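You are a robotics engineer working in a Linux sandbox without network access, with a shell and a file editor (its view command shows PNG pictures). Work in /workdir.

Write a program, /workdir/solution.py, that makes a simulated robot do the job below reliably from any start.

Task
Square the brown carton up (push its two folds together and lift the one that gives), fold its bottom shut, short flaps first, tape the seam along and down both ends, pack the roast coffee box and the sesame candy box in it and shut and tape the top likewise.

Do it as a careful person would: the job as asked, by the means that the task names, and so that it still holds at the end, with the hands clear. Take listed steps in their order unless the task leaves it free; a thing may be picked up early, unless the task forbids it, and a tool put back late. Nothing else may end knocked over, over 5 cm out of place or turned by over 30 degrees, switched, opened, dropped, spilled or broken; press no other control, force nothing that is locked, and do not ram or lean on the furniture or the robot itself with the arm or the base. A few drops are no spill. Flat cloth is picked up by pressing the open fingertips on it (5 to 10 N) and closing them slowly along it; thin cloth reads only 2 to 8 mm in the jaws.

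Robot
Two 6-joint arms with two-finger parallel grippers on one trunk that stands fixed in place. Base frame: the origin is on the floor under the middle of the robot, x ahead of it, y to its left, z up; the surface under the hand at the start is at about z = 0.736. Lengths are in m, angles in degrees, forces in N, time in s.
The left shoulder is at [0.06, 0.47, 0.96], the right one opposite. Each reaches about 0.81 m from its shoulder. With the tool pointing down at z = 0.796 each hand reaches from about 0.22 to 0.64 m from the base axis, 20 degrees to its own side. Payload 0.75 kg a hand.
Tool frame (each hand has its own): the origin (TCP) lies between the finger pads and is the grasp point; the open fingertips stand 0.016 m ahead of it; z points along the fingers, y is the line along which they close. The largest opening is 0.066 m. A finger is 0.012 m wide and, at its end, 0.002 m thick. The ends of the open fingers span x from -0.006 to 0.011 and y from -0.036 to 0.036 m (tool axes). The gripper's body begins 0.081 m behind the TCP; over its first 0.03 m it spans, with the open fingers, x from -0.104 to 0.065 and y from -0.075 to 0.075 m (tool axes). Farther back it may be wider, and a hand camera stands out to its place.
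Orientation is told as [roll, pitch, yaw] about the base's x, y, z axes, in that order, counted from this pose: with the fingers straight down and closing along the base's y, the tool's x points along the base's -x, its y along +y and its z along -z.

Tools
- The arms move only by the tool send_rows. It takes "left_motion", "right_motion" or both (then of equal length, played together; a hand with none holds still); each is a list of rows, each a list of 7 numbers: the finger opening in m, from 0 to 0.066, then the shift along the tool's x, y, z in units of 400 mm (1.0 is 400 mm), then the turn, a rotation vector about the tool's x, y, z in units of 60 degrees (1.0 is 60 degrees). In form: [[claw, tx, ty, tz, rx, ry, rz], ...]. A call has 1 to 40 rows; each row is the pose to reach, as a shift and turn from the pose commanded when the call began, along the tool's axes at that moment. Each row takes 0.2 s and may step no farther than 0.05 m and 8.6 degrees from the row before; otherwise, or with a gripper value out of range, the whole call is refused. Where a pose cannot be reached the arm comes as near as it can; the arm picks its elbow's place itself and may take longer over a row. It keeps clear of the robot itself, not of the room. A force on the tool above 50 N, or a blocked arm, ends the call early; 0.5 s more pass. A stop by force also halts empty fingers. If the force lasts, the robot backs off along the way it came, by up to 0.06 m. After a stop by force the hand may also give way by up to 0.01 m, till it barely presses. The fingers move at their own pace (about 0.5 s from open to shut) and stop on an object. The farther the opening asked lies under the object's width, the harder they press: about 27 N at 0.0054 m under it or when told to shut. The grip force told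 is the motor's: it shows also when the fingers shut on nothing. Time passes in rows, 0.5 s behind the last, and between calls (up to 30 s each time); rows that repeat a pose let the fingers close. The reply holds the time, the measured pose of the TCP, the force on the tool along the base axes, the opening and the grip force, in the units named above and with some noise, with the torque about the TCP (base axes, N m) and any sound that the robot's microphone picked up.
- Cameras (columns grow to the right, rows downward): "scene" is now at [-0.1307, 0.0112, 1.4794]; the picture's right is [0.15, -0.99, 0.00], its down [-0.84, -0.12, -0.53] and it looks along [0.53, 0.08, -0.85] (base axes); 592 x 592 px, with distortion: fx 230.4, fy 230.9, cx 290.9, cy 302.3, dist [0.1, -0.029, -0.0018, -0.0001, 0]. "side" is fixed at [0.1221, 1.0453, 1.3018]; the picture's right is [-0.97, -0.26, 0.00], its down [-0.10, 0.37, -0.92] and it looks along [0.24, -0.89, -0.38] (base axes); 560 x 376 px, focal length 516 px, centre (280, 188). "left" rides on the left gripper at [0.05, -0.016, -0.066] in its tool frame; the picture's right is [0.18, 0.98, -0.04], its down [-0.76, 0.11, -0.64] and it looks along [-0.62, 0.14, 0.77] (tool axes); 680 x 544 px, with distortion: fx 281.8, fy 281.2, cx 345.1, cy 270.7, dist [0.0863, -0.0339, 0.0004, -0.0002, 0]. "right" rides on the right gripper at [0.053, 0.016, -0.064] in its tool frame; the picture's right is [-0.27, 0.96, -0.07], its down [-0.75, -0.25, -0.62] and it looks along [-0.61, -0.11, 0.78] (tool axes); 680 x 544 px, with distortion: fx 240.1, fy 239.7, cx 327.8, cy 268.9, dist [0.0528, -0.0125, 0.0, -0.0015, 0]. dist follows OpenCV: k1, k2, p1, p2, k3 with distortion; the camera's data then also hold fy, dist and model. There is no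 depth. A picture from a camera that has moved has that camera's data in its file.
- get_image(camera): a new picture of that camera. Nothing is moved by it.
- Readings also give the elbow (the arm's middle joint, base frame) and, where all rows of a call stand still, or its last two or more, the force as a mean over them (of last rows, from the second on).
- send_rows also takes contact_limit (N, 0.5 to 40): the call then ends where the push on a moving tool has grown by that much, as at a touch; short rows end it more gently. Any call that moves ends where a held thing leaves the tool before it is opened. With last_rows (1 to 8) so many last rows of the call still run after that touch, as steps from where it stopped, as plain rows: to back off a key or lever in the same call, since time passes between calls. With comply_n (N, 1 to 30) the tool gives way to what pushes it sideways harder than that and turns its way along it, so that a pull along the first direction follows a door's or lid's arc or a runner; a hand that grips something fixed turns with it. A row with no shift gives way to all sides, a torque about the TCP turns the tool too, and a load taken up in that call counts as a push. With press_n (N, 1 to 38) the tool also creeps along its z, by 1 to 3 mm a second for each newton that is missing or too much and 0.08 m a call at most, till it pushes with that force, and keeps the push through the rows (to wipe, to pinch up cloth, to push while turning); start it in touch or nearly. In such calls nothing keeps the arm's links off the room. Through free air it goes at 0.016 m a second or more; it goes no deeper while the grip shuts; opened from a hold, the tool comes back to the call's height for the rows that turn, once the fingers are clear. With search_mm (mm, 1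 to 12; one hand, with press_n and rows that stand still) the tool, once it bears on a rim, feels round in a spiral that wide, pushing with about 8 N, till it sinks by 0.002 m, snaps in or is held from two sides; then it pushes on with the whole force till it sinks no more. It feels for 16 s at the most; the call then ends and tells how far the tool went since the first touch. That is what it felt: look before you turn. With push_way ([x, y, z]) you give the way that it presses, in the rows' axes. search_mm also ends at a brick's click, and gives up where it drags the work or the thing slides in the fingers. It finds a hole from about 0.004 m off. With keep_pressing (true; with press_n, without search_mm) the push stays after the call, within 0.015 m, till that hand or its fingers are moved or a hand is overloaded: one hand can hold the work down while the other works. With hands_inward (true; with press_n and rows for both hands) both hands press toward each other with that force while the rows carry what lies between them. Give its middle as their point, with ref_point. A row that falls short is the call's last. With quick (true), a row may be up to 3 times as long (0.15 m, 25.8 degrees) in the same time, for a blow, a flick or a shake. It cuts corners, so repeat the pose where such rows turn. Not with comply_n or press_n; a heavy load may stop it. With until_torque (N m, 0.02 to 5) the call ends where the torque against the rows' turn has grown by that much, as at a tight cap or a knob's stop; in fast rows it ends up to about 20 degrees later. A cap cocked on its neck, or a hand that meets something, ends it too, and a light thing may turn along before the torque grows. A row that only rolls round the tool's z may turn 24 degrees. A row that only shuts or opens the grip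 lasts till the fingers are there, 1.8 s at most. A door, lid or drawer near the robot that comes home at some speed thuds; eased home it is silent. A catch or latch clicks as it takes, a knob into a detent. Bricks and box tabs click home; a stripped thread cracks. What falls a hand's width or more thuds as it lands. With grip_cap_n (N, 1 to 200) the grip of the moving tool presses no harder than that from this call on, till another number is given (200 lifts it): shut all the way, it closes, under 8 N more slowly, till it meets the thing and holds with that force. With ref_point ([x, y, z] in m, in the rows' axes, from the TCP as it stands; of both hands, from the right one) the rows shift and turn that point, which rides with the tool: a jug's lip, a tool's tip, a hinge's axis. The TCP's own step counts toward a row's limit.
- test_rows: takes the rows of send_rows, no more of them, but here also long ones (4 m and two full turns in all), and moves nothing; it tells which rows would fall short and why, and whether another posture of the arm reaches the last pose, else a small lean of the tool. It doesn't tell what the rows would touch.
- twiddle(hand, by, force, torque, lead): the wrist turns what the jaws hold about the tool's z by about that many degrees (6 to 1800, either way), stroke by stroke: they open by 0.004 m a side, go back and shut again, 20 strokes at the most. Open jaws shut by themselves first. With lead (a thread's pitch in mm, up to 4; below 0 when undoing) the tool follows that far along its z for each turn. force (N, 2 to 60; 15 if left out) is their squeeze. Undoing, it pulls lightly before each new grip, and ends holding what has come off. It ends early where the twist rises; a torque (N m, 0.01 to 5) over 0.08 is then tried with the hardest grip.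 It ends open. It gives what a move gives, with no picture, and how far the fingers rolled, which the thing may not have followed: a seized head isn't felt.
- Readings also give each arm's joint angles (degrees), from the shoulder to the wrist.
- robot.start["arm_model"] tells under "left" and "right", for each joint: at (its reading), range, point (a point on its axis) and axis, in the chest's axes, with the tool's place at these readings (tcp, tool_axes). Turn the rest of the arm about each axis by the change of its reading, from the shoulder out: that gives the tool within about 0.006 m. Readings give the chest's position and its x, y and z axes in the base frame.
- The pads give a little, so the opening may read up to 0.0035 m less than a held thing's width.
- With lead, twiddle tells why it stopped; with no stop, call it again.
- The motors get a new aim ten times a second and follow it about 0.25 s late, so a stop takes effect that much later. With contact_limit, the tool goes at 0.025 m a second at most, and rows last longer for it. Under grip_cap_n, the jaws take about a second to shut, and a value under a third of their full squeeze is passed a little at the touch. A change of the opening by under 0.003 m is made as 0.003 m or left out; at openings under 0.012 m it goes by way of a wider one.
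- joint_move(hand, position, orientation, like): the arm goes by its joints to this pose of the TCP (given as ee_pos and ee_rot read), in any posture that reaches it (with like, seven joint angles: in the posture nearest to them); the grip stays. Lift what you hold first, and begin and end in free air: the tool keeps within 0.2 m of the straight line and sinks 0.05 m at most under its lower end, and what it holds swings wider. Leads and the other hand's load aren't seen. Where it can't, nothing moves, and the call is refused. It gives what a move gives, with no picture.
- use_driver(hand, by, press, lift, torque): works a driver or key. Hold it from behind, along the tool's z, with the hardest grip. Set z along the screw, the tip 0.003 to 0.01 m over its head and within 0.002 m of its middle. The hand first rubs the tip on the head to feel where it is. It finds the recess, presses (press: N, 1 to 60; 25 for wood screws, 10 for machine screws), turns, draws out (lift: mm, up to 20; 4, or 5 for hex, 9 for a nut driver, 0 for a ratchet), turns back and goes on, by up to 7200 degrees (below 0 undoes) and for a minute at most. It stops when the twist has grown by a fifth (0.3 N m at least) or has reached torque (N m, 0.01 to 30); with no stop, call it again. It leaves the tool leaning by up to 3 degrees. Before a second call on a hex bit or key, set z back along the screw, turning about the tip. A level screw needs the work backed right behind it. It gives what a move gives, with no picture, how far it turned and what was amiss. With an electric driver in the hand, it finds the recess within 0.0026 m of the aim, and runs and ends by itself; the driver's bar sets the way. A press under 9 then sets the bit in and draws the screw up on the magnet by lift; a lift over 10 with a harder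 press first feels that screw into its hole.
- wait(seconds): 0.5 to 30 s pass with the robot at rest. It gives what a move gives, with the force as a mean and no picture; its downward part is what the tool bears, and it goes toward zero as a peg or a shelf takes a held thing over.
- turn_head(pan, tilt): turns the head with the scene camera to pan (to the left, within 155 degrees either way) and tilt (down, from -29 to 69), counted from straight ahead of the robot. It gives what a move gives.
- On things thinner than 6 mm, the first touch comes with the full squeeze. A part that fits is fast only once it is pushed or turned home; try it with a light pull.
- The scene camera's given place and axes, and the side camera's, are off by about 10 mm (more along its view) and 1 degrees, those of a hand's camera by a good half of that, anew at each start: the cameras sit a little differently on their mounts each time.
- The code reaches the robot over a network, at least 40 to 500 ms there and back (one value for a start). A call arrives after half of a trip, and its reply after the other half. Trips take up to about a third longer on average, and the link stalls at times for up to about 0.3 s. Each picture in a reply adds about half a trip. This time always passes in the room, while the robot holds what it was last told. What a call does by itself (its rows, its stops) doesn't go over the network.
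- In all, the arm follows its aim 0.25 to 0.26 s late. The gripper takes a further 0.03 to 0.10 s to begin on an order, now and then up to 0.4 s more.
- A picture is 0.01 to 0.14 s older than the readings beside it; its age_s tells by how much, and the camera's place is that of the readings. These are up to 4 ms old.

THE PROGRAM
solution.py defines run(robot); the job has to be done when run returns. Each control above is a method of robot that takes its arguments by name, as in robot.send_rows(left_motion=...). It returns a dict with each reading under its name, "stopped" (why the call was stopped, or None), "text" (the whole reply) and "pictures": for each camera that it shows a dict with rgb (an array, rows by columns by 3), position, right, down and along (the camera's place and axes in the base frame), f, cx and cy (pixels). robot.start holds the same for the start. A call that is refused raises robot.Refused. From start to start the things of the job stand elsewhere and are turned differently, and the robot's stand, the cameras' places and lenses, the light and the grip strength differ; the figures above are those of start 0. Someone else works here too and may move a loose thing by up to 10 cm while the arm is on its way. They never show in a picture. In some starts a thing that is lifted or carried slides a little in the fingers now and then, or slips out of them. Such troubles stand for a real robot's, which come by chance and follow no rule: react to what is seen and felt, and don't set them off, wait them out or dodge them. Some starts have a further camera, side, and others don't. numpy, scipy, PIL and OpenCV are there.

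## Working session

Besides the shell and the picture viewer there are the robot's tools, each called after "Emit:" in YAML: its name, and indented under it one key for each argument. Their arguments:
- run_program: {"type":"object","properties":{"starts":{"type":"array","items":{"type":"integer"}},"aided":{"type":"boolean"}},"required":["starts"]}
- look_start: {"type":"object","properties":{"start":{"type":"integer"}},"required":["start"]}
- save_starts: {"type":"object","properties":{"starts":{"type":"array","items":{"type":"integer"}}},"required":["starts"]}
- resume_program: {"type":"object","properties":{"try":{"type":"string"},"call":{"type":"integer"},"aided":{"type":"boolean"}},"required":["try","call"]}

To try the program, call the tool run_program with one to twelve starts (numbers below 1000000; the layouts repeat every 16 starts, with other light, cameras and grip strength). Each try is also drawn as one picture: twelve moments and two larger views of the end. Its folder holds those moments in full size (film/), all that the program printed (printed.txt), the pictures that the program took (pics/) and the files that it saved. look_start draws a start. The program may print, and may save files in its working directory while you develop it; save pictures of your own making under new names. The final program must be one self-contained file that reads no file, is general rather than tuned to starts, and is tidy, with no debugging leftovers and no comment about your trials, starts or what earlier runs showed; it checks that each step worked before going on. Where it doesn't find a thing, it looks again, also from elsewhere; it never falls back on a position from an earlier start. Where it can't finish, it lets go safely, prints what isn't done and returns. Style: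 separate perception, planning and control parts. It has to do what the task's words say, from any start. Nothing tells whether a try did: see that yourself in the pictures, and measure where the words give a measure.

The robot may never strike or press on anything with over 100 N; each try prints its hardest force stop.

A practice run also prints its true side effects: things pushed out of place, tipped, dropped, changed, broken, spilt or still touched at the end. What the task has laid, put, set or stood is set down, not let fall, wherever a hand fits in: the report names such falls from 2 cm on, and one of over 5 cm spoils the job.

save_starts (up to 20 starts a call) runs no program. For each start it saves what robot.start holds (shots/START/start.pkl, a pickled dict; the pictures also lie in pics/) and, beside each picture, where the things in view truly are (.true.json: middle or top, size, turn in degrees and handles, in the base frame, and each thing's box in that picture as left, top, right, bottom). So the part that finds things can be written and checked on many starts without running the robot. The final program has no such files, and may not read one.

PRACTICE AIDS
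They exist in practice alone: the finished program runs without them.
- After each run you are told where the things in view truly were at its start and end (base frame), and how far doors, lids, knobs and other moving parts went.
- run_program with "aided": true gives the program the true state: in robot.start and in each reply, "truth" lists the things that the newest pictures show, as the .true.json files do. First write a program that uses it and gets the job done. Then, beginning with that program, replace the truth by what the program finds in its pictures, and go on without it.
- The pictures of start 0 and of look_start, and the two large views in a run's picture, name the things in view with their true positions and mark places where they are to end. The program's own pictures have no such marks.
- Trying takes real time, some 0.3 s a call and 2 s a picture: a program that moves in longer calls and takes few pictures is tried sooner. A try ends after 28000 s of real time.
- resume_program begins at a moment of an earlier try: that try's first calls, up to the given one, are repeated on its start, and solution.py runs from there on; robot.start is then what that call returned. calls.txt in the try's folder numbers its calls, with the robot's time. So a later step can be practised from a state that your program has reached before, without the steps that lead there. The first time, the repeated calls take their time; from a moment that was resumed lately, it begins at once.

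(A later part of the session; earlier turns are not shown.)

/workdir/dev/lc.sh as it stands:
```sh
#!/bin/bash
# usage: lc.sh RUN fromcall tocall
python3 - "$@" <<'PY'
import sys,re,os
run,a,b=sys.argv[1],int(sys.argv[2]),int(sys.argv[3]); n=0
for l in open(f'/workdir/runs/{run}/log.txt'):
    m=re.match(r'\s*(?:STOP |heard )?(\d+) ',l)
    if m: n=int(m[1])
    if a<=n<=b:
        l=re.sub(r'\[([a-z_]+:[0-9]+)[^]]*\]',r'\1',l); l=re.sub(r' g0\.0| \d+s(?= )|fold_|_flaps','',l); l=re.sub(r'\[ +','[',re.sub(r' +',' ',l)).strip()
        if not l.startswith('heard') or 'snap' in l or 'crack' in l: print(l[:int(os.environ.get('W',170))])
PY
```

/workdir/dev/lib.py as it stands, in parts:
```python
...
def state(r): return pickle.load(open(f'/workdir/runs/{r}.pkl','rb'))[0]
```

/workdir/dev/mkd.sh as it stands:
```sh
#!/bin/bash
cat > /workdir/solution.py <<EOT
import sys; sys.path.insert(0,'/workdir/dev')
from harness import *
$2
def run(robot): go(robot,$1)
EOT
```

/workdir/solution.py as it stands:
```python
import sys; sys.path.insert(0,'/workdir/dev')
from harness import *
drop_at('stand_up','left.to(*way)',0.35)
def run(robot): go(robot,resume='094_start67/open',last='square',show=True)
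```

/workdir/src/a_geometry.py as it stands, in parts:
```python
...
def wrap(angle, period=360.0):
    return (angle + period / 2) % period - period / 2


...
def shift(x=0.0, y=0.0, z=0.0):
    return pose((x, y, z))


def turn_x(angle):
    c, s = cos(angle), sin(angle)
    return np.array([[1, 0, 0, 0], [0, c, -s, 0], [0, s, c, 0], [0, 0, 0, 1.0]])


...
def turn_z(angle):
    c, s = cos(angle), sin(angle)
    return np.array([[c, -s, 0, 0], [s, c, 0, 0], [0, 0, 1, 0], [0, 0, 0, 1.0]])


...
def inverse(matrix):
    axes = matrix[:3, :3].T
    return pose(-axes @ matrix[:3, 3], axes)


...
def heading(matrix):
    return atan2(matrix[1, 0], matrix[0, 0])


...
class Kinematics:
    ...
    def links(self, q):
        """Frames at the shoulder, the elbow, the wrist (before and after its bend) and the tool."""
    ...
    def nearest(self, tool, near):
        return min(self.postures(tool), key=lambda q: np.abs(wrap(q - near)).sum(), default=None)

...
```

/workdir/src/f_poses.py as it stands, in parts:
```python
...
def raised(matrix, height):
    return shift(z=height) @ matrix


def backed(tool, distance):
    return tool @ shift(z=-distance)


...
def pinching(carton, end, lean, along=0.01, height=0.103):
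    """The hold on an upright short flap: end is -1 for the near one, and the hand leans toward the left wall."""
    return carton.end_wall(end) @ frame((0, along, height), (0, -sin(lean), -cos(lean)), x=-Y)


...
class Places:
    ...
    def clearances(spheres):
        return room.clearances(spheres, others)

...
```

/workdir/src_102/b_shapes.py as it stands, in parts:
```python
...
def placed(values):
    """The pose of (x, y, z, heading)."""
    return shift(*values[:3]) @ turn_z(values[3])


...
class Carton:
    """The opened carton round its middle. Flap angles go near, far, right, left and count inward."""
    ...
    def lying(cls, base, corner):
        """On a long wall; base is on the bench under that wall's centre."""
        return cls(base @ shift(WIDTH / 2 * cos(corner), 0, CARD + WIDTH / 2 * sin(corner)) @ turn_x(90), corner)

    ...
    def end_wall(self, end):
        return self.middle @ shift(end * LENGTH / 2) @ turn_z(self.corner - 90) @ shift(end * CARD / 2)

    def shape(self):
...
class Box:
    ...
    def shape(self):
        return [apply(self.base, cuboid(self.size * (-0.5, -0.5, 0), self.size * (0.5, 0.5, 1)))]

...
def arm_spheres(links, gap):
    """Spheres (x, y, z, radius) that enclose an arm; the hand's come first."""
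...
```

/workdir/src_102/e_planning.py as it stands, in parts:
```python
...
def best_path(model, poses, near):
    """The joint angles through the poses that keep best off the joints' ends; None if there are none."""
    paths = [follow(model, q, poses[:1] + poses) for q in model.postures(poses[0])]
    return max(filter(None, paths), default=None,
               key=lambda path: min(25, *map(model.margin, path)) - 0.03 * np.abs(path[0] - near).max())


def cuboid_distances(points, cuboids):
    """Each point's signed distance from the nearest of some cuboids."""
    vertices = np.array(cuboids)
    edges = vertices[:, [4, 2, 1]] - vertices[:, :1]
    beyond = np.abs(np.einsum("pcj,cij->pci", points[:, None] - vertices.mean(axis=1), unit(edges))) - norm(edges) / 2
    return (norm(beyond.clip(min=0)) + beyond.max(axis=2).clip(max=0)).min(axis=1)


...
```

```bash
cd /workdir && cat /tmp/dm.txt; cat dev/lib.py; grep -n "def best_path" -A28 src/*.py; grep -n "def follow" -A22 src/*.py; grep -n "class Carton" -A75 src/b_shapes.py
```

```text
"""loads src/* into one namespace, with true file names in tracebacks"""
import glob as _g,pickle,json,sys,time
for _f in sorted(_g.glob('/workdir/src/[a-z]_*.py')): exec(compile(open(_f).read(),_f,'exec'))
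np.set_printoptions(precision=3,suppress=True,linewidth=200)
def truth(k):
    return {t['name']:t for j in(k%16,k%16+16) for f in sorted(_g.glob(f'/workdir/shots/{j}/pics/*.true.json')) for t in json.load(open(f))['things']}
def start(k): return pickle.load(open(f'/workdir/shots/{k}/start.pkl','rb'))
def draw(view,shapes,zoom=3,pad=25,box=None):
    im=cv2.resize((view.rgb[...,::-1]*170).clip(0,255).astype(np.uint8),None,fx=zoom,fy=zoom,interpolation=cv2.INTER_CUBIC); A=[]
    for solids in shapes:
        m,n=view.outline(solids); P=view.project(marked_points(solids,m)); A.append(P); e=view.edges(solids,2.5)
        for p in P: cv2.circle(im,tuple(((p+.5)*zoom).astype(int).tolist()),1,(255,0,0),-1)
        for p in e.pixels: cv2.circle(im,tuple(((p+.5)*zoom).astype(int).tolist()),1,(0,255,0),-1)
    A=np.vstack(A+[np.zeros((0,2))])
    if box is None and not len(A): return im
    x0,y0,x1,y1=(np.array(box if box is not None else np.r_[A.min(0)-pad,A.max(0)+pad]).clip(0)*zoom).astype(int); return im[y0:y1,x0:x1]
def sheet(T,cols,w,h,out='/tmp/m.png',names=None):
    R=[]
    for i,t in enumerate(T):
        s=min(w/t.shape[1],h/t.shape[0]); t=cv2.resize(t,(max(1,int(t.shape[1]*s)),max(1,int(t.shape[0]*s))),interpolation=cv2.INTER_AREA); t=np.pad(t,((0,h-t.shape[0]),(0,w-t.shape[1]),(0,0)))
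        if names: cv2.putText(t,str(names[i]),(3,14),0,.5,(0,0,255))
        R.append(t)
    while len(R)%cols: R.append(R[0]*0)
    cv2.imwrite(out,np.vstack([np.hstack(R[i:i+cols]) for i in range(0,len(R),cols)]))
_fit=fit; LAST=[]
def fit(*a,**k):
    r=_fit(*a,**k); LAST.append(r); return r
def old(run,name):
    p=pickle.load(open(f'/workdir/runs/{run:03d}_start1/shot_{name}.pkl','rb')); v=View(p,told_camera(p)); v.hide(np.zeros((0,4))); v.truth={t['name']:t for t in p['truth']}; return v

def dev_steps(J): return [(n,(lambda s=s:J.attempt(*s))) for n,s in zip('cal places room1 room lay recal open stand square fold tape turn splay coffee candy fold2 tape2 park'.split(),J.steps().values())]
def recs(r):
    f=open(f'/workdir/runs/{r}/rec.pkl','rb')
    while True:
        try: yield pickle.load(f)
        except EOFError: return
def state(r): return pickle.load(open(f'/workdir/runs/{r}.pkl','rb'))[0]
src/e_planning.py:42:def best_path(model, poses, near):
src/e_planning.py-43-    """The joint angles through the poses that keep best off the joints' ends; None if there are none."""
src/e_planning.py-44-    paths = [follow(model, q, poses[:1] + poses) for q in model.postures(poses[0])]
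src/e_planning.py-45-    return max(filter(None, paths), default=None,
src/e_planning.py-46-               key=lambda path: min(25, *map(model.margin, path)) - 0.03 * np.abs(path[0] - near).max())
src/e_planning.py-47-
src/e_planning.py-48-
src/e_planning.py-49-def cuboid_distances(points, cuboids):
src/e_planning.py-50-    """Each point's signed distance from the nearest of some cuboids."""
src/e_planning.py-51-    vertices = np.array(cuboids)
src/e_planning.py-52-    edges = vertices[:, [4, 2, 1]] - vertices[:, :1]
src/e_planning.py-53-    beyond = np.abs(np.einsum("pcj,cij->pci", points[:, None] - vertices.mean(axis=1), unit(edges))) - norm(edges) / 2
src/e_planning.py-54-    return (norm(beyond.clip(min=0)) + beyond.max(axis=2).clip(max=0)).min(axis=1)
src/e_planning.py-55-
src/e_planning.py-56-
src/e_planning.py-57-def sphere_distances(points, spheres):
src/e_planning.py-58-    return (norm(points[:, None] - spheres[:, :3]) - spheres[:, 3]).min(axis=1)
src/e_planning.py-59-
src/e_planning.py-60-
src/e_planning.py-61-def elbow_room(model, q):
src/e_planning.py-62-    """How far the hand keeps from its own upper arm and from the column that the arm stands on."""
src/e_planning.py-63-    spheres = arm_spheres(model.links(q), OPEN)
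src/e_planning.py-64-    hand, column = spheres[:HAND_SPHERES], [(*model.shoulder - depth * Z, 0.075) for depth in (0, 0.06, 0.12)]
src/e_planning.py-65-    return (sphere_distances(hand[:, :3], np.r_[spheres[-4:], column]) - hand[:, 3]).min()
src/e_planning.py-66-
src/e_planning.py-67-
src/e_planning.py-68-def filling_spheres(cuboids, tool):
src/e_planning.py-69-    """Spheres, in the tool's frame, that stand for cuboids."""
src/e_planning.py-70-    spheres = []
src/e_planning.py:29:def follow(model, q, poses, counts=None):
src/e_planning.py-30-    """The joint angles, from q on, along straight lines through the poses; None if they are out of reach."""
src/e_planning.py-31-    path = []
src/e_planning.py-32-    for leg, (a, b) in enumerate(zip(poses, poses[1:])):
src/e_planning.py-33-        count = counts[leg] if counts else steps_between(a, b, 0.03, 10)
src/e_planning.py-34-        for step in range(1, count + 1):
src/e_planning.py-35-            q = model.solve(blend(a, b, step / count), q)
src/e_planning.py-36-            if q is None:
src/e_planning.py-37-                return None
src/e_planning.py-38-            path.append(q)
src/e_planning.py-39-    return path
src/e_planning.py-40-
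src/e_planning.py-41-
src/e_planning.py-42-def best_path(model, poses, near):
src/e_planning.py-43-    """The joint angles through the poses that keep best off the joints' ends; None if there are none."""
src/e_planning.py-44-    paths = [follow(model, q, poses[:1] + poses) for q in model.postures(poses[0])]
src/e_planning.py-45-    return max(filter(None, paths), default=None,
src/e_planning.py-46-               key=lambda path: min(25, *map(model.margin, path)) - 0.03 * np.abs(path[0] - near).max())
src/e_planning.py-47-
src/e_planning.py-48-
src/e_planning.py-49-def cuboid_distances(points, cuboids):
src/e_planning.py-50-    """Each point's signed distance from the nearest of some cuboids."""
src/e_planning.py-51-    vertices = np.array(cuboids)
47:class Carton:
48-    """The opened carton round its middle. Flap angles go near, far, right, left and count inward."""
49-
50-    middle: np.ndarray
51-    corner: float = 90.0
52-    upper: tuple = (0, 0, 0, 0)
53-    lower: float = 0.0
54-
55-    @classmethod
56-    def lying(cls, base, corner):
57-        """On a long wall; base is on the bench under that wall's centre."""
58-        return cls(base @ shift(WIDTH / 2 * cos(corner), 0, CARD + WIDTH / 2 * sin(corner)) @ turn_x(90), corner)
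59-
60-    @property
61-    def rim(self):
62-        return self.middle @ shift(z=LONG_HINGE)
63-
64-    @property
65-    def upright(self):
66-        return self.middle[2, 2] > 0.9
67-
68-    def end_wall(self, end):
69-        return self.middle @ shift(end * LENGTH / 2) @ turn_z(self.corner - 90) @ shift(end * CARD / 2)
70-
71-    def shape(self):
72-        across = WIDTH / 2 * np.array([cos(self.corner), sin(self.corner), 0])
73-        walls = ((-LENGTH / 2 * X, self.corner - 90, WIDTH / 2, SHORT_HINGE),
74-                 (LENGTH / 2 * X, self.corner + 90, WIDTH / 2, SHORT_HINGE),
75-                 (-across, 90, LENGTH / 2, LONG_HINGE),
76-                 (across, -90, LENGTH / 2, LONG_HINGE))
77-        solids = []
78-        for (centre, inward, half, hinge), upper in zip(walls, self.upper):
79-            wall = self.middle @ shift(*centre) @ turn_z(inward) @ shift(-CARD / 2)
80-            solids.append(apply(wall, cuboid((-CARD / 2, -half, -hinge), (CARD / 2, half, hinge))))
81-            for way, angle in ((1, upper), (-1, self.lower)):
82-                flap = cuboid((-CARD / 2, 0.002 - half, 0), (CARD / 2, half - 0.002, way * FLAP))
83-                solids.append(apply(wall @ shift(z=way * hinge) @ turn_y(way * angle), flap))
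84-        return solids
85-
86-    def changed(self, change):
87-        """Shifted (three values), turned (three), sheared (one) and with its upper flaps bent (four)."""
88-        return Carton(nudged(self.middle, change), self.corner + change[6], tuple(self.upper + change[7:]), self.lower)
89-
90-    def resting(self, height):
91-        return replace(self, middle=shift(z=height - np.vstack(self.shape())[:, 2].min()) @ self.middle)
92-
93-
94-@dataclass
95-class Box:
96-    name: str
97-    base: np.ndarray
98-    size: np.ndarray
99-
100-    def shape(self):
101-        return [apply(self.base, cuboid(self.size * (-0.5, -0.5, 0), self.size * (0.5, 0.5, 1)))]
102-
103-    def changed(self, change):
104-        """Shifted (three values), turned (three), scaled (one) and stretched (three)."""
105-        return Box(self.name, nudged(self.base, change), self.size * (1 + change[6]) + change[7:])
106-
107-
108-def flat_top(along):
109-    """Height of the flat carton's upper face."""
110-    return 2 * CARD + np.minimum(along + LENGTH / 2, WIDTH) * sin(2)
111-
112-
113-def flat_shape(base):
114-    """The upper face of the flat carton, and the long flaps that show from under its short ones."""
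115-    left, crease, right = -LENGTH / 2 - 0.0006, WIDTH - LENGTH / 2, WIDTH + LENGTH / 2 + 0.0006
116-    plates = ((left, crease, LONG_HINGE), (crease, right, LONG_HINGE),
117-              (left + 0.0036, crease, SHORT_HINGE + FLAP), (crease, right - 0.0036, HALF_TUBE - 0.0003))
118-    upper = [[(x, y, flat_top(x)) for x in (a, b) for y in (-half, half)] for a, b, half in plates]
119-    lower = [(x, y, CARD) for x in (left + 0.004, crease) for y in (0.001 - HALF_TUBE, HALF_TUBE - 0.001)]
120-    return [apply(base, plate) for plate in upper + [lower]]
121-
122-
```

```bash
cd /workdir/dev && cat > t_stand.py <<'E'
from lib import *
J=state('094_start67/open'); m=J.left.model; b=J.room.bench
def ok(x,y,h,corner,lean,gturn=-10):
    carton=Carton.lying(placed((x,y,b,h)),corner); goal=Carton(raised(J.places.squaring,HALF_TUBE)@turn_z(gturn),55)
    hold=pinching(carton,-1,lean,.018,.107); first,last=carton.end_wall(-1),goal.end_wall(-1)
    def tool(share,lift):
        middle = first[:3, 3] + share * (last - first)[:3, 3]
        middle[2] = b + lift + SIDE * cos(90 * share) + HALF_TUBE * sin(90 * share)
        turn = heading(first) + share * wrap(heading(last) - heading(first))
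        return shift(*middle) @ turn_z(turn) @ turn_x(90 - 90 * share) @ inverse(first) @ hold
    way=[tool(s,.03) for s in(.05,.25,.5,.75,1)]
    p=best_path(m,[backed(hold,.055),hold,*way],PARKED)
    if not p: return '  -  ' if best_path(m,[backed(hold,.055),hold],PARKED) else '  x  '
    c=min(J.room.clearances(arm_spheres(m.links(q),.045)).min() for q in p)
    return f'{min(map(m.margin,p)):2.0f}/{c*1e3:2.0f}'
print(J.places.opening[:3,3])
for corner in(93,103,113):
  for (x,y) in((.40,.04),(.42,.05),(.445,.11),(.38,0.0)):
    for lean in(38,50,25):
        print(corner,x,y,lean,' | '.join(ok(x,y,h,corner,lean) for h in(-80,-90,-100,-110,-118,-126)))
E
python3 t_stand.py; cat /tmp/dm.txt
```

```text
[0.415 0.04  0.728]
93 0.4 0.04 38 23/-30 | 23/-17 | 22/-6 | 14/13 |  5/36 |   -  
93 0.4 0.04 50 18/-13 | 18/-4 | 18/16 | 18/38 | 17/61 |   -  
93 0.4 0.04 25 22/-43 | 16/-36 |  8/-32 |  1/-6 |   -   |   -  
93 0.42 0.05 38 23/-17 | 23/-9 | 21/ 6 | 12/28 |  3/55 |   -  
93 0.42 0.05 50 18/-2 | 18/14 | 18/30 | 18/54 | 17/77 | 15/80
93 0.42 0.05 25 21/-33 | 15/-32 |  7/-17 |   -   |   -   |   -  
93 0.445 0.11 38 23/-3 | 20/ 6 | 12/23 |  2/51 |   -   |   -  
93 0.445 0.11 50 18/18 | 18/31 | 18/50 | 18/74 |   -   | 16/80
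93 0.445 0.11 25 14/-32 |  6/-16 |   -   |   -   |   -   |   -  
93 0.38 0.0 38 23/-33 | 23/-32 | 23/-17 | 21/ 2 | 13/19 |  2/47
93 0.38 0.0 50 18/-14 | 18/-14 | 18/-1 | 18/22 | 17/44 | 15/70
93 0.38 0.0 25 27/-48 | 21/-43 | 14/-32 |  7/-26 |  1/ 4 |   -  
103 0.4 0.04 38 14/-33 |  8/-20 |   -   |   -   |   -   |   -  
103 0.4 0.04 50 18/-17 | 18/-6 | 15/16 |   -   |   -   | 16/73
103 0.4 0.04 25  6/-46 |   -   |   -   |   -   |   -   |   -  
103 0.42 0.05 38 13/-20 |  7/-11 |   -   |   -   |   -   |   -  
103 0.42 0.05 50 18/-6 | 18/11 | 13/31 |   -   |   -   | 15/73
103 0.42 0.05 25  5/-35 |   -   |   -   |   -   |   -   |   -  
103 0.445 0.11 38  5/-7 |   -   |   -   |   -   |   -   |   -  
103 0.445 0.11 50 18/13 | 12/29 |   -   |   -   | 17/73 | 16/73
103 0.445 0.11 25   -   |   -   |   -   |   -   |   -   |   -  
103 0.38 0.0 38 18/-36 | 13/-32 |  6/-19 |   -   |   -   |   -  
103 0.38 0.0 50 18/-17 | 18/-17 | 18/ 1 | 12/26 |   -   | 15/73
103 0.38 0.0 25 12/-50 |  5/-46 |   -   |   -   |   -   |   -  
113 0.4 0.04 38   -   |   -   |   -   |   -   |   -   |   -  
113 0.4 0.04 50   -   |   -   |   -   |   -   | 17/64 | 16/64
113 0.4 0.04 25   -   |   -   |   -   |   -   |   -   |   -  
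113 0.42 0.05 38   -   |   -   |   -   |   -   |   -   |   -  
113 0.42 0.05 50   -   |   -   |   -   |   -   | 17/64 | 15/64
113 0.42 0.05 25   -   |   -   |   -   |   -   |   -   |   -  
113 0.445 0.11 38   -   |   -   |   -   |   -   |   -   | 22/63
113 0.445 0.11 50   -   |   -   |   -   | 18/64 | 17/64 | 15/64
113 0.445 0.11 25   -   |   -   |   -   |   -   |   -   |   -  
113 0.38 0.0 38   -   |   -   |   -   |   -   |   -   |   -  
113 0.38 0.0 50  5/-24 |   -   |   -   |   -   | 17/57 | 15/64
113 0.38 0.0 25   -   |   -   |   -   |   -   |   -   |   -  
```

```bash
cd /workdir && W=170 dev/lc.sh 104_start67 168 201; grep -h "see_carton \[lift_fold\|see_carton \[open_up" runs/094*/log.txt runs/102*/log.txt | sed -E 's/.*\] (h[-0-9.]+) tilt90 (c[0-9]+).*/\1 \2/' | tr '\n' ';'
```

```text
168 see_carton stand_up:413 [0.401 0.001 0.781] h-117.7 tilt90 c40 [1 1 4 0] err [1 -1 0] | sup [0.03, 0.4, 0.42, 1.0] 1.8s
170 see_carton open_again:396 [0.401 0.002 0.78 ] h-117.6 tilt90 c40 [1 1 4 0] err [1 -1 0] | sup [0.99] 0.1s
171 swing:132 l [495 175 802] lag[1 2 -2] F[-6 3 2]
172 swing:132 r [308 -179 869] lag[1 0 -2] F[1 0 2] g21.8
173 open_again:403 l [496 175 761] lag[0 3 -1] F[-6 3 3] | r [308 -179 869] lag[1 1 -1] F[0 1 1] g21.8
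174 open_again:403 l [496 173 747] lag[-4 -2 -1] F[-2 1 2] | r [317 -168 841] lag[-2 -1 -1] F[-2 -3 1] g21.8
175 open_again:403 l [496 177 743] lag[-9 -16 2] F[3 7 4] | r [331 -147 838] lag[-3 4 -1] F[-8 -12 10] g21.8
176 lift_fold:371 l [493 171 742] lag[-5 -9 2] F[3 5 2] | r [380 -40 885] lag[2 0 2] F[-6 -9 2] g21.5
177 lift_fold:372 r [380 -40 884] lag[2 1 2] F[-2 -3 8] g22.6
178 lift_fold:373 l [522 223 841] lag[3 10 -4] F[1 0 -3]
180 see_carton lift_fold:374 [0.431 0.062 0.805] h-118.5 tilt90 c102 [0 0 0 0] err [1 -3 0][1 -3 0][0 -3 0][0 -3 1] | bbf=-1 btf=0 bw=78 fbf=1 ftf=1 lbf=-1 ltf=0 lw=102 r
180 Trying again, because the left hand cannot reach [0.32 0.05 0.99]
181 clear_hand:886 l [525 222 845] lag[-2 0 -3] F[2 0 -3]
182 clear_hand:898 l [550 272 881] lag[-1 0 1] F[-10 1 1]
183 clear_hand:886 r [380 -38 888] lag[0 -2 -5] F[0 0 -1] g21.8
184 clear_hand:898 r [356 -84 934] lag[1 0 0] F[3 3 -3] g21.8
185 swing:132 l [358 557 1116] lag[2 1 1] F[4 2 4]
186 swing:132 r [373 -547 1123] lag[-1 1 -3] F[1 1 -2] g21.8
188 see_carton stand_up:413 [0.437 0.086 0.79 ] h-116.7 tilt90 c51 [0 0 6 -3] err [0 0 0] | sup [0.07, 0.31, 0.29, 0.18, 0.99] 1.9s
190 see_carton open_again:396 [0.437 0.086 0.79 ] h-116.6 tilt90 c51 [0 0 6 -3] err [0 0 0] | sup [0.99] 0.1s
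191 swing:132 l [526 252 801] lag[-1 2 -1] F[-7 2 2]
192 swing:132 r [352 -90 884] lag[1 3 2] F[-1 0 0] g21.8
193 open_again:403 l [524 253 760] lag[0 2 -1] F[-6 1 2] | r [352 -90 884] lag[1 3 2] F[1 0 0] g21.8
194 open_again:403 l [521 250 746] lag[0 -3 1] F[-1 1 1] | r [359 -77 860] lag[-1 -2 -2] F[-3 -3 2] g21.8
195 open_again:403 l [521 248 742] lag[-4 -10 2] F[7 3 -3] | r [376 -49 869] lag[-4 -3 -12] F[-6 -9 12] g22.6
196 lift_fold:371 l [518 244 742] lag[-1 -5 2] F[10 5 -5] | r [416 32 883] lag[-1 3 3] F[-6 -10 3] g21.8
197 lift_fold:372 r [412 33 878] lag[3 3 8] F[0 -2 5] g22.2
198 lift_fold:373 l [553 302 845] lag[-1 8 -8] F[1 0 -2]
200 see_carton lift_fold:374 [0.457 0.122 0.8 ] h-117.6 tilt90 c114 [0 0 0 0] err [2 -3 0][2 -3 0][2 -2 0][2 -1 0] | bbf=-1 btf=0 bw=66 fbf=1 ftf=1 lbf=-1 ltf=0 lw=114 rb
200 Trying again, because the left hand cannot reach [0.32 0.05 0.99]
201 clear_hand:886 l [556 302 849] lag[-2 0 -3] F[0 0 -2]
h-97.5 c92;h-99.1 c93;h-99.3 c92;h-98.8 c91;h-100.2 c93;h-99.7 c92;h-101.2 c92;h-100.6 c94;h-100.0 c93;h-102.3 c94;h-99.9 c92;h-100.9 c92;h-98.8 c93;h-97.2 c9;h-96.9 c92;h-100.7 c93;h-100.3 c92;h-100.6 c93;h-97.9 c92;h-98.1 c91;h-99.5 c93;h-100.0 c94;h-99.2 c92;
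```

View /workdir/runs/104_start67/film.png

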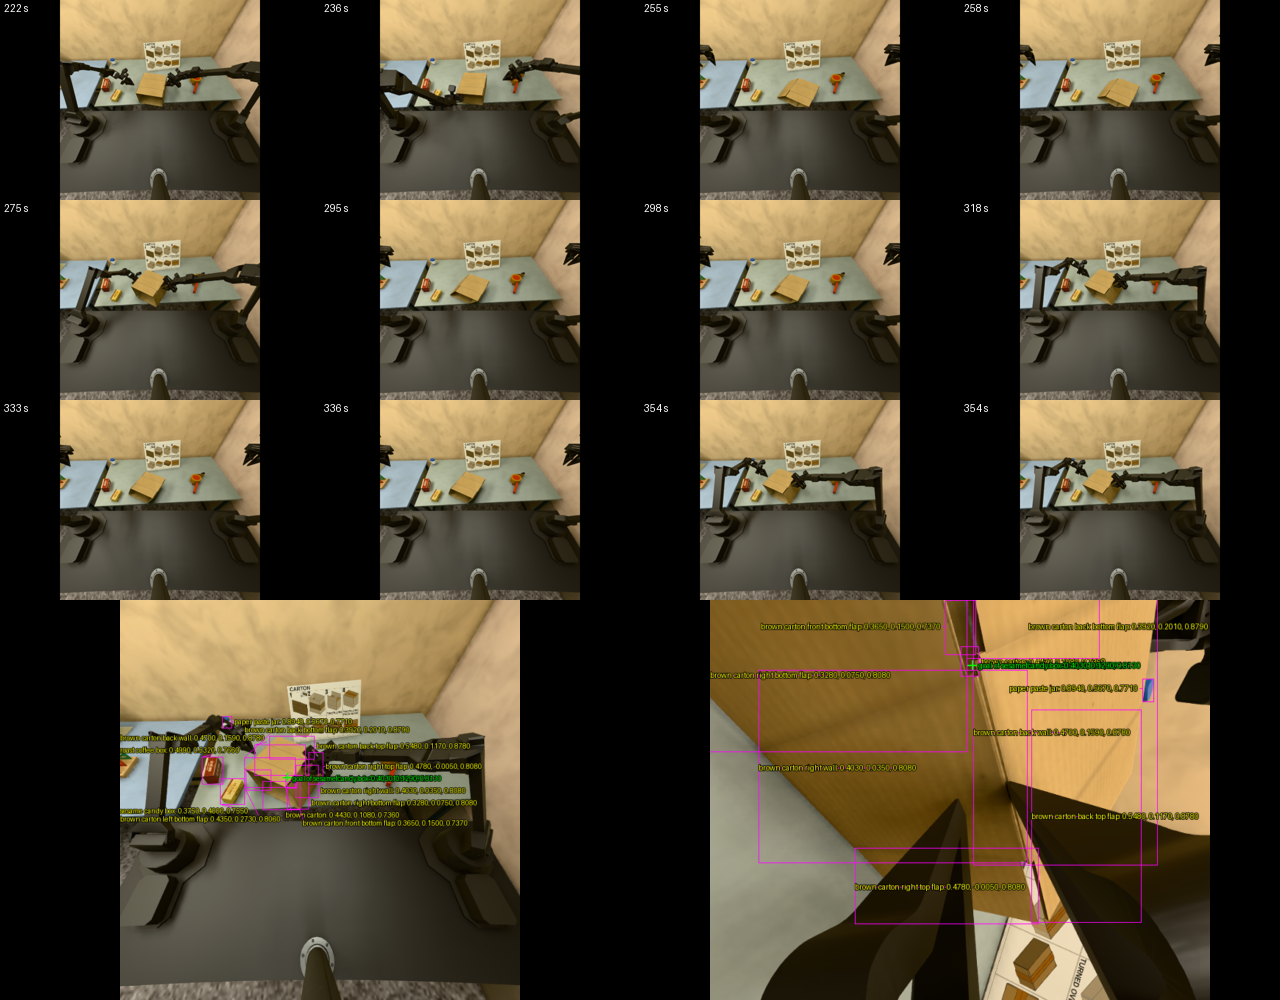

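```bash
cd /workdir && grep -n "def lift_fold" -A50 src_102/h_job.py | head -70; grep -n "^CARD\|^LENGTH\|^WIDTH\|^FLAP\|^SIDE\|^HALF\|^END\|^LONG_H\|^SHORT_H" src/b_shapes.py; ls runs | grep -E "^(09[5-9]|10[0-4])"| tr '\n' ' '; W=170 dev/lc.sh 100_start67 168 182
```

```text
347:    def lift_fold(self, base, corner):
348-        """Takes the right fold on from a corner's angle until the carton lies square; the right hand stays on it."""
349-        rig, left, right, along = self.rig, self.left, self.right, base[:3, 0]
350-        angles = [angle for angle in (50, 60, 70, 80, 88, 95) if angle > corner]
351-        upward = [backed(at_right_fold(base, angle, lean=45), -right.grip / 2) for angle in angles]
352-        rig.move(left.to(push=along), right.to(*upward, push=-along), speed=0.06)
353-        rig.move(right.to(push=-10 * Z - 2 * along))
354-        rig.move(left.to(at_left_fold(base, 0.04, 0.006), at_left_fold(base, 0.08, 0.1, 55), push=0))
355-        carton = self.see_carton(Carton.lying(base, 93), LYING_SPREAD, or_else=[Carton.lying(base @ shift(-0.1), 45)])
356-        require(carton.corner > 75, "the carton sank back")
357-
358-    def open_up(self):
359-        """Opens the carton until it lies square on a long wall."""
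360-        if self.carton:
361-            return self.open_again()
362-        for offset in (0.002, 0.004, 0, 0.003, 0.001):
363-            self.lay_out()
364-            if self.squeeze_folds(offset):
365-                break
366-        else:
367-            raise Failure("the carton did not give")
368-        base, along = self.flat, self.flat[:3, 0]
369-        self.rig.move(self.left.to(at_left_fold(base, 0, 0.004), push=6 * along),
370-                      self.right.to(at_right_fold(base, 40), push=-6 * along), speed=0.04)
371-        self.carton = Carton.lying(base, 40)
372-        self.lift_fold(base, 40)
373-
374-    def open_again(self):
375-        """Takes up the folds of a carton that was open and has sunk back part way."""
376-        left, right = self.left, self.right
377-        corner = self.see_carton(self.carton, SUNKEN_SPREAD).corner
378-        base = self.carton.middle @ inverse(Carton.lying(np.eye(4), corner).middle)
379-        beside_fold = [at_left_fold(base, out, up) for out, up in ((0.02, 0.02), (0.012, 0.006), (0.002, 0.004))]
380-        round_fold = [backed(at_right_fold(base, corner, lean=45), short) for short in (0.05, 0.015, -0.012)]
381-        self.travel(left, at_left_fold(base, 0.02, 0.06), at_left_fold(base), grip=0)
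382-        self.travel(right, *round_fold, at_right_fold(base, 95, lean=45), grip=0.024)
383-        self.rig.steer(left.to(*beside_fold), right.to(*round_fold), most=2)
384-        self.lift_fold(base, corner)
385-
386-    def stand_up(self):
387-        """Takes the lying carton by a short bottom flap and stands it on its top flaps."""
388-        rig, left, right = self.rig, self.left, self.right
389-        goal = Carton(raised(self.places.squaring, HALF_TUBE) @ turn_z(-10), 55)
390-        if not right.push.any():
391-            self.see_carton(goal, STANDING_SPREAD, or_else=[Carton.lying(self.places.opening, 45)])
392-            if self.carton.upright:
393-                return
394-            self.open_again()
395-        carton = self.carton
396-        hold = pinching(carton, -1, 38, 0.018, 0.107)
397-        first, last = carton.end_wall(-1), goal.end_wall(-1)
7:LENGTH, WIDTH, CARD = 0.22, 0.15, 0.004
8:LONG_HINGE, SHORT_HINGE, FLAP = 0.0505, 0.0465, 0.077
9:HALF_TUBE = LONG_HINGE + FLAP
10:HALF_SHUT = LONG_HINGE + CARD / 2
11:END = LENGTH / 2 + CARD
12:SIDE = WIDTH / 2 + CARD
095_start60 096_start67 097_start67 098_start67 099_start67 100_start67 101_start67 102_start74 102_start75 102_start76 102_start77 102_start78 102_start79 102_start80 102_start81 102_start82 102_start83 102_start84 102_start85 103_start76 104_start67 168 see_carton stand_up:381 [0.394 0.006 0.781] h-117.7 tilt90 c40 [1 0 3 0] err [3 0 0] | sup [0.04, 0.41, 0.41, 1.0] 2.1s
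170 see_carton open_again:367 [0.394 0.007 0.781] h-117.7 tilt90 c40 [1 0 3 0] err [2 0 0] | sup [1.0] 0.2s
171 swing:127 l [488 180 801] lag[1 2 -2] F[-6 2 2]
172 swing:127 r [295 -186 877] lag[1 1 -1] F[1 0 2] g24.2
173 open_again:372 l [489 180 760] lag[0 3 0] F[-6 2 3] | r [295 -187 877] lag[1 1 0] F[0 0 2] g24.2
174 open_again:372 l [487 178 746] lag[-2 -2 0] F[-6 2 2] | r [310 -163 852] lag[-2 0 -1] F[-2 -3 2] g24.2
175 open_again:372 l [486 175 742] lag[-5 -8 1] F[7 4 5] | r [317 -149 832] lag[0 3 1] F[-7 -11 9] g23.8
176 lift_fold:342 l [485 174 742] lag[-4 -7 2] F[3 4 4] | r [377 -30 892] lag[-1 -3 -6] F[-4 -7 5] g21.8
177 lift_fold:343 r [377 -31 891] lag[-1 -3 -6] F[2 -1 10] g21.8
178 lift_fold:344 l [515 230 840] lag[3 8 -3] F[0 0 -4]
180 see_carton lift_fold:345 [0.428 0.07 0.807] h-118.3 tilt90 c91 [0 0 0 0] err [2 -2 0][1 -3 0][1 -3 0][0 -3 0] | bbf=-1 btf=0 bw=89 fbf=1 ftf=1 lbf=-1 ltf=0 lw=91 rbf=
182 swing:127 l [349 240 858] lag[0 0 1] F[-1 3 2] g45.2
```

```bash
cd /workdir && cat /tmp/dm.txt; dev/mkd.sh "resume='094_start67/open',last='stand',watch=['open_again','lift_fold']" "drop_at('stand_up','left.to(*way)',0.35); lib.TRIES=2"
```

```text
5 0.385 0.04 ok 442c 2451r 6s tape:deckr@590=-5 tape2:deckr@590=-5
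11 0.385 0.04 ok 421c 2418r 8s stand:deckl@429=-9 fold2:deckl@551=-3
12 0.385 0.04 ok 455c 2467r 10s lay:deckl@324=-4
15 0.385 0.04 ok 421c 2429r 7s room:deckl@245=-1 room:deckl@246=-10 room:deckl@247=-0
16 SKIP 'roast coffee box'
24 0.385 0.04 ok 446c 2611r 10s stand:deckl@429=-2
Traceback (most recent call last):
  File "/workdir/dev/dry2.py", line 57, in <module>
    try: J,rows=dry(int(k))
                ~~~^^^^^^^^
  File "/workdir/dev/dry2.py", line 41, in dry
    p=s['pictures']['scene']; v=View(p,told_camera(p)); v.hide(np.vstack([a.spheres(a.q) for a in R.arms])); J.flat=find_flat_carton([v],zt); J.survey(v,zt)
                                                                                                                                              ~~~~~~~~^^^^^^
  File "/workdir/src/h_job.py", line 107, in survey
    self.boxes, self.gun = {}, find_gun([view.without(flat_shape(self.flat))], bench)
                                                      ~~~~~~~~~~^^^^^^^^^^^
  File "/workdir/src/b_shapes.py", line 120, in flat_shape
    return [apply(base, plate) for plate in upper + [lower]]
            ~~~~~^^^^^^^^^^^^^
  File "/workdir/src/a_geometry.py", line 88, in apply
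    return np.asarray(points, float) @ matrix[:3, :3].T + matrix[:3, 3]
                                       ~~~~~~^^^^^^^^
TypeError: 'NoneType' object is not subscriptable
104 0.385 0.04 ok 444c 2538r 7s stand:deckl@429=-2
118 0.385 0.04 ok 423c 2462r 7s stand:deckl@429=-3
122 SKIP 'roast coffee box'
127 0.385 0.04 ok 421c 2388r 7s room:deckl@246=-2
128 SKIP 'roast coffee box'
139 0.385 0.04 ok 421c 2394r 7s stand:deckl@429=-1
```

Emit:
resume_program:
  try: "094_start67"
  call: 150
  aided: true

```text
start 67: the program ran to its end; ended at 280 s after 38 calls; force stops 0; side effects: gift carton right is still touched; gift carton back is still touched; picture: runs/105_start67/film.png
truly, at the start (base frame, m): brown carton middle [0.497, 0.006, 0.736], turned -99.0 degrees; roast coffee box middle [0.394, 0.18, 0.766], turned 160.0 degrees; brown carton inside top [0.453, 0.013, 0.813], turned -99.0 degrees; sesame candy box middle [0.571, 0.158, 0.755], turned 174.0 degrees; brown carton back bottom flap middle [0.386, -0.128, 0.745], turned to 0.0 degrees (shut 90.0, open 0.0); brown carton back wall middle [0.473, -0.142, 0.745], turned to 178.0 degrees (shut 90.0, open 0.0); brown carton front bottom flap middle [0.41, 0.02, 0.736], turned to 0.0 degrees (shut 90.0, open 0.0); brown carton left bottom flap middle [0.419, 0.054, 0.742], turned to 0.0 degrees (shut 90.0, open 0.0); brown carton left wall middle [0.503, 0.041, 0.742], turned to 2.0 degrees (shut 90.0, open 0.0); brown carton back top flap middle [0.561, -0.156, 0.745], turned to 0.0 degrees (shut 90.0, open 0.0); brown carton front top flap middle [0.585, -0.008, 0.736], turned to 0.0 degrees (shut 90.0, open 0.0); brown carton left top flap middle [0.587, 0.027, 0.742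], turned to 0.0 degrees (shut 90.0, open 0.0)
truly, at the end (base frame, m): brown carton middle [0.42, 0.067, 0.736], turned -119.0 degrees; roast coffee box middle [0.499, 0.532, 0.766], turned -171.0 degrees; sesame candy box middle [0.375, 0.4, 0.755], turned 168.0 degrees; brown carton left wall middle [0.477, 0.171, 0.812], turned to 95.3 degrees (shut 90.0, open 0.0); brown carton right wall middle [0.37, -0.025, 0.813], turned to 95.3 degrees (shut 90.0, open 0.0); brown carton left top flap middle [0.552, 0.13, 0.812], turned to 0.0 degrees (shut 90.0, open 0.0); brown carton right top flap middle [0.444, -0.066, 0.813], turned to -0.1 degrees (shut 90.0, open 0.0); brown carton left bottom flap middle [0.403, 0.213, 0.812], turned to -1.0 degrees (shut 90.0, open 0.0); brown carton right bottom flap middle [0.295, 0.016, 0.813], turned to -0.1 degrees (shut 90.0, open 0.0); brown carton back wall middle [0.427, 0.079, 0.889], turned to 84.7 degrees (shut 90.0, open 0.0); brown carton back top flap middle [0.505, 0.037, 0.889], turned to 0.1 degrees (shut 90.0, open 0.0); brown carton back bottom flap middle [0.349, 0.122, 0.889], turned to -0.7 degrees (shut 90.0, open 0.0); brown carton front top flap middle [0.498, 0.024, 0.737], turned to 1.1 degrees (shut 90.0, open 0.0); brown carton front bottom flap middle [0.342, 0.11, 0.737], turned to 1.1 degrees (shut 90.0, open 0.0)
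truly, parts that move: brown carton back bottom flap turns from 90 (shut) to 0 (open) degrees: 0 at the start, -0.8 to 0 on the way, -0.7 at the end; brown carton back wall turns from 90 (shut) to 0 (open) degrees: 178 at the start, 84 to 178 on the way, 84.7 at the end; brown carton front bottom flap turns from 90 (shut) to 0 (open) degrees: 0 at the start, 0 to 1.2 on the way, 1.1 at the end; brown carton left bottom flap turns from 90 (shut) to 0 (open) degrees: 0 at the start, -1 to 1.9 on the way, -1 at the end; brown carton left wall turns from 90 (shut) to 0 (open) degrees: 2 at the start, 2 to 96 on the way, 95.3 at the end; brown carton back top flap turns from 90 (shut) to 0 (open) degrees: 0 at the start, 0 to 0.1 on the way, 0.1 at the end; brown carton front top flap turns from 90 (shut) to 0 (open) degrees: 0 at the start, 0 to 1.1 on the way, 1.1 at the end; brown carton left top flap turns from 90 (shut) to 0 (open) degrees: 0 at the start, 0 to 0 on the way, 0 at the end
resumed dq [np.float64(0.0), np.float64(0.0)]
DROPPED 159
159 Trying again, because dropped for a test
FAIL stand Failure('the left hand cannot reach [0.32 0.05 0.99]') 188 [915, 428, 138, 21]
```

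```bash
cd /workdir && grep -A1 -E "^  [0-9]+ .*(open_again|lift_fold)" runs/105_start67/log.txt | cut -c1-190
```

```text
  171 262s [swing:132<travel:139<open_again:401] l [489 181 801] lag[ 1  2 -1] F[-6  3  2] g0.0
      (array([419,  58, 730]), -118.0, 0) bbf=-1 btf=0 bw=138 fbf=1 ftf=1 lbf=-1 ltf=0 lw=42 rbf=-0 rtf=-0 rw=42 
  173 268s [swing:132<travel:139<open_again:402] r [ 302 -172  869] lag[ 1  1 -1] F[2 0 1] g21.8
      (array([419,  58, 730]), -118.0, 0) bbf=-1 btf=0 bw=138 fbf=1 ftf=1 lbf=-1 ltf=0 lw=42 rbf=-0 rtf=-0 rw=42 
  175 269s [open_again:403<stand_up:416] l [490 180 760] lag[0 3 0] F[-6  3  3] g0.0 | r [ 302 -172  869] lag[1 1 0] F[1 0 2] g21.8
      (array([419,  58, 730]), -118.0, 0) bbf=-1 btf=0 bw=138 fbf=1 ftf=1 lbf=-1 ltf=0 lw=42 rbf=-0 rtf=-0 rw=42 
  177 271s [open_again:403<stand_up:416] l [488 178 746] lag[-2 -2  0] F[-6  2  2] g0.0 | r [ 309 -162  841] lag[-1  0 -1] F[-2 -3  2] g21.8
      (array([419,  58, 730]), -118.0, 0) bbf=-1 btf=0 bw=138 fbf=1 ftf=1 lbf=-1 ltf=0 lw=42 rbf=-0 rtf=-0 rw=42 
  179 272s [open_again:403<stand_up:416] l [490 182 742] lag[ -9 -15   3] F[7 6 3] g0.0 | r [ 324 -138  841] lag[-3  2 -2] F[-10 -14  12] g21.8
      (array([430,  76, 730]), -118.0, 0) bbf=-1 btf=0 bw=136 fbf=1 ftf=1 lbf=-1 ltf=0 lw=44 rbf=-0 rtf=-0 rw=44 
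  181 275s [lift_fold:371<open_again:406<stand_up:416] l [490 182 742] lag[ -8 -15   2] F[6 8 4] g0.0 | r [375 -33 888] lag[ 0 -1 -1] F[ -6 -10   4] g21.5
      (array([426,  73, 731]), -119.0, 1) bbf=-1 btf=0 bw=84 fbf=1 ftf=1 lbf=-1 ltf=0 lw=96 rbf=-0 rtf=-0 rw=96 
  183 277s [lift_fold:372<open_again:406<stand_up:416] r [375 -33 887] lag[ 0  0 -1] F[ 0 -4  8] g22.6
      (array([426,  73, 731]), -119.0, 1) bbf=-1 btf=0 bw=84 fbf=1 ftf=1 lbf=-1 ltf=0 lw=96 rbf=-0 rtf=-0 rw=96 
  185 279s [lift_fold:373<open_again:406<stand_up:416] l [516 229 841] lag[ 3  8 -4] F[ 0  0 -3] g0.0
      (array([426,  73, 730]), -119.0, 0) bbf=-1 btf=0 bw=85 fbf=1 ftf=1 lbf=-1 ltf=0 lw=95 rbf=-0 rtf=-0 rw=95 
```

```bash
cd /workdir/dev && grep -n "def arm_spheres" -B22 -A14 ../src/*.py | cut -d- -f3- | cut -c1-150; cat > /tmp/t.py <<'E'
import sys; sys.path.insert(0,'/workdir/dev')
from lib import *
J=state('094_start67/open'); m=J.left.model; b=J.room.bench
for corner in (55,66,90):
  goal=Carton(raised(J.places.squaring,HALF_TUBE)@turn_z(-10),corner)
  for lean in(38,44,50):
    T=pinching(goal,-1,lean,.018,.107); q=m.nearest(T,PARKED); S=arm_spheres(m.links(q),0.004)[FINGER_SPHERES:]
    print(corner,lean,(cuboid_distances(S[:,:3],goal.shape())-S[:,3]).min().round(3))
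E
python3 /tmp/t.py; cat ed.py
```

```text
def gun_shape(base):
    """The coloured parts of the tape gun, which lies on its side: handle, hub, roll, roller and the tape between."""
    handle = np.vstack([cuboid((-0.154, -0.0277, 0.012) + bevel, (-0.023, -0.0063, 0.0466) - bevel)
                        for bevel in 0.0035 * (1 - np.eye(3))])
    roll, roller = cylinder(ROLL, ROLL_RADIUS, TAPE_WIDTH), cylinder(ROLLER, ROLLER_RADIUS, TAPE_WIDTH, 12)
    hub = cylinder(ROLL + 0.025 * Z, HUB_RADIUS, 0.001)
    return [apply(base, part) for part in (handle, hub, roll, roller, np.r_[roller[[7, 19]], roll[[1, 25]]])]


def about_hold(change):
    """A change of the gun's pose, made about the place where its handle is held."""
    return shift(*GUN_HOLD) @ change @ shift(*-GUN_HOLD)


def gun_bulk(base):
    return [apply(base, cuboid((-0.155, -0.03, 0), (-0.015, -0.005, 0.046))),
            apply(base, cuboid((-0.017, -0.05, 0), (0.095, 0.066, 0.058))),
            apply(base, cuboid((0.07, -0.066, 0), (0.155, 0.02, 0.058)))]


../src/b_shapes.py:147:def arm_spheres(links, gap):
    """Spheres (x, y, z, radius) that enclose an arm; the hand's come first."""
    shoulder, elbow, wrist, _, tool = links
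    finger = ((0.001, 0.010, 0.007), (0.005, -0.005, 0.013), (0.011, -0.025, 0.022), (0.016, -0.05, 0.029))
    hand = [(0.002, side * (gap / 2 + out), z, radius) for side in (-1, 1) for out, z, radius in finger]
    hand += [(0, y, -0.085, 0.03) for y in (-0.055, -0.02, 0.02, 0.055)]
    hand += [(0.055, 0, -0.078, 0.03), (-0.084, 0, -0.113, 0.038), (-0.01, 0, -0.125, 0.038), (0, 0, -0.165, 0.04)]
    hand = np.array(hand)
    spheres = [np.c_[apply(tool, hand[:, :3]), hand[:, 3]]]
    for start, end in ((wrist, elbow), (elbow, shoulder)):
        spheres.append(np.c_[np.linspace(start[:3, 3], end[:3, 3], 7, endpoint=False), np.full(7, 0.048)])
    return np.vstack(spheres)
55 38 0.019
55 44 0.012
55 50 0.004
66 38 0.018
66 44 0.011
66 50 0.004
90 38 0.017
90 44 0.011
90 50 0.004
import glob
def sub(a,b,n=1):
    fs=[f for f in sorted(glob.glob('/workdir/src/[a-z]_*.py')) if a in open(f).read()]; c=sum(open(f).read().count(a) for f in fs)
    assert c and (n==0 or c==n),(c,a)
    for f in fs: s=open(f).read(); open(f,'w').write(s.replace(a,b))
def func(name,text):
    """replace a whole def/class by name"""
    import re
    hits=[]
    for f in sorted(glob.glob('/workdir/src/[a-z]_*.py')):
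        L=open(f).read().split('\n')
        hits+=[(f,i) for i,l in enumerate(L) if re.match(r'\s*(def|class) '+name+r'\b',l) and len(l)-len(l.lstrip())<=4]
    assert len(hits)==1,(name,hits)
    f,i=hits[0]; L=open(f).read().split('\n'); ind=len(L[i])-len(L[i].lstrip()); j=i+1
    while j<len(L) and (not L[j].strip() or len(L[j])-len(L[j].lstrip())>ind): j+=1
    if text:
        while not L[j-1].strip(): j-=1
    open(f,'w').write('\n'.join(L[:i]+(text.strip('\n').split('\n') if text else [])+L[j:]))

def stmt(start,text):
    """replace the (possibly multi-line) logical line that begins with `start`; text is indented like it"""
    hits=[(f,i) for f in sorted(glob.glob('/workdir/src/[a-z]_*.py')) for i,l in enumerate(open(f).read().split('\n')) if l.strip().startswith(start)]
    assert len(hits)==1,(start,hits)
    f,i=hits[0]; L=open(f).read().split('\n'); ind=L[i][:len(L[i])-len(L[i].lstrip())]; j=i; d=0
    while True:
        d+=sum(map(L[j].count,'([{'))-sum(map(L[j].count,')]}')); j+=1
        if d<=0: break
    open(f,'w').write('\n'.join(L[:i]+[ind+l if l else '' for l in text.split('\n')]+L[j:]))
```

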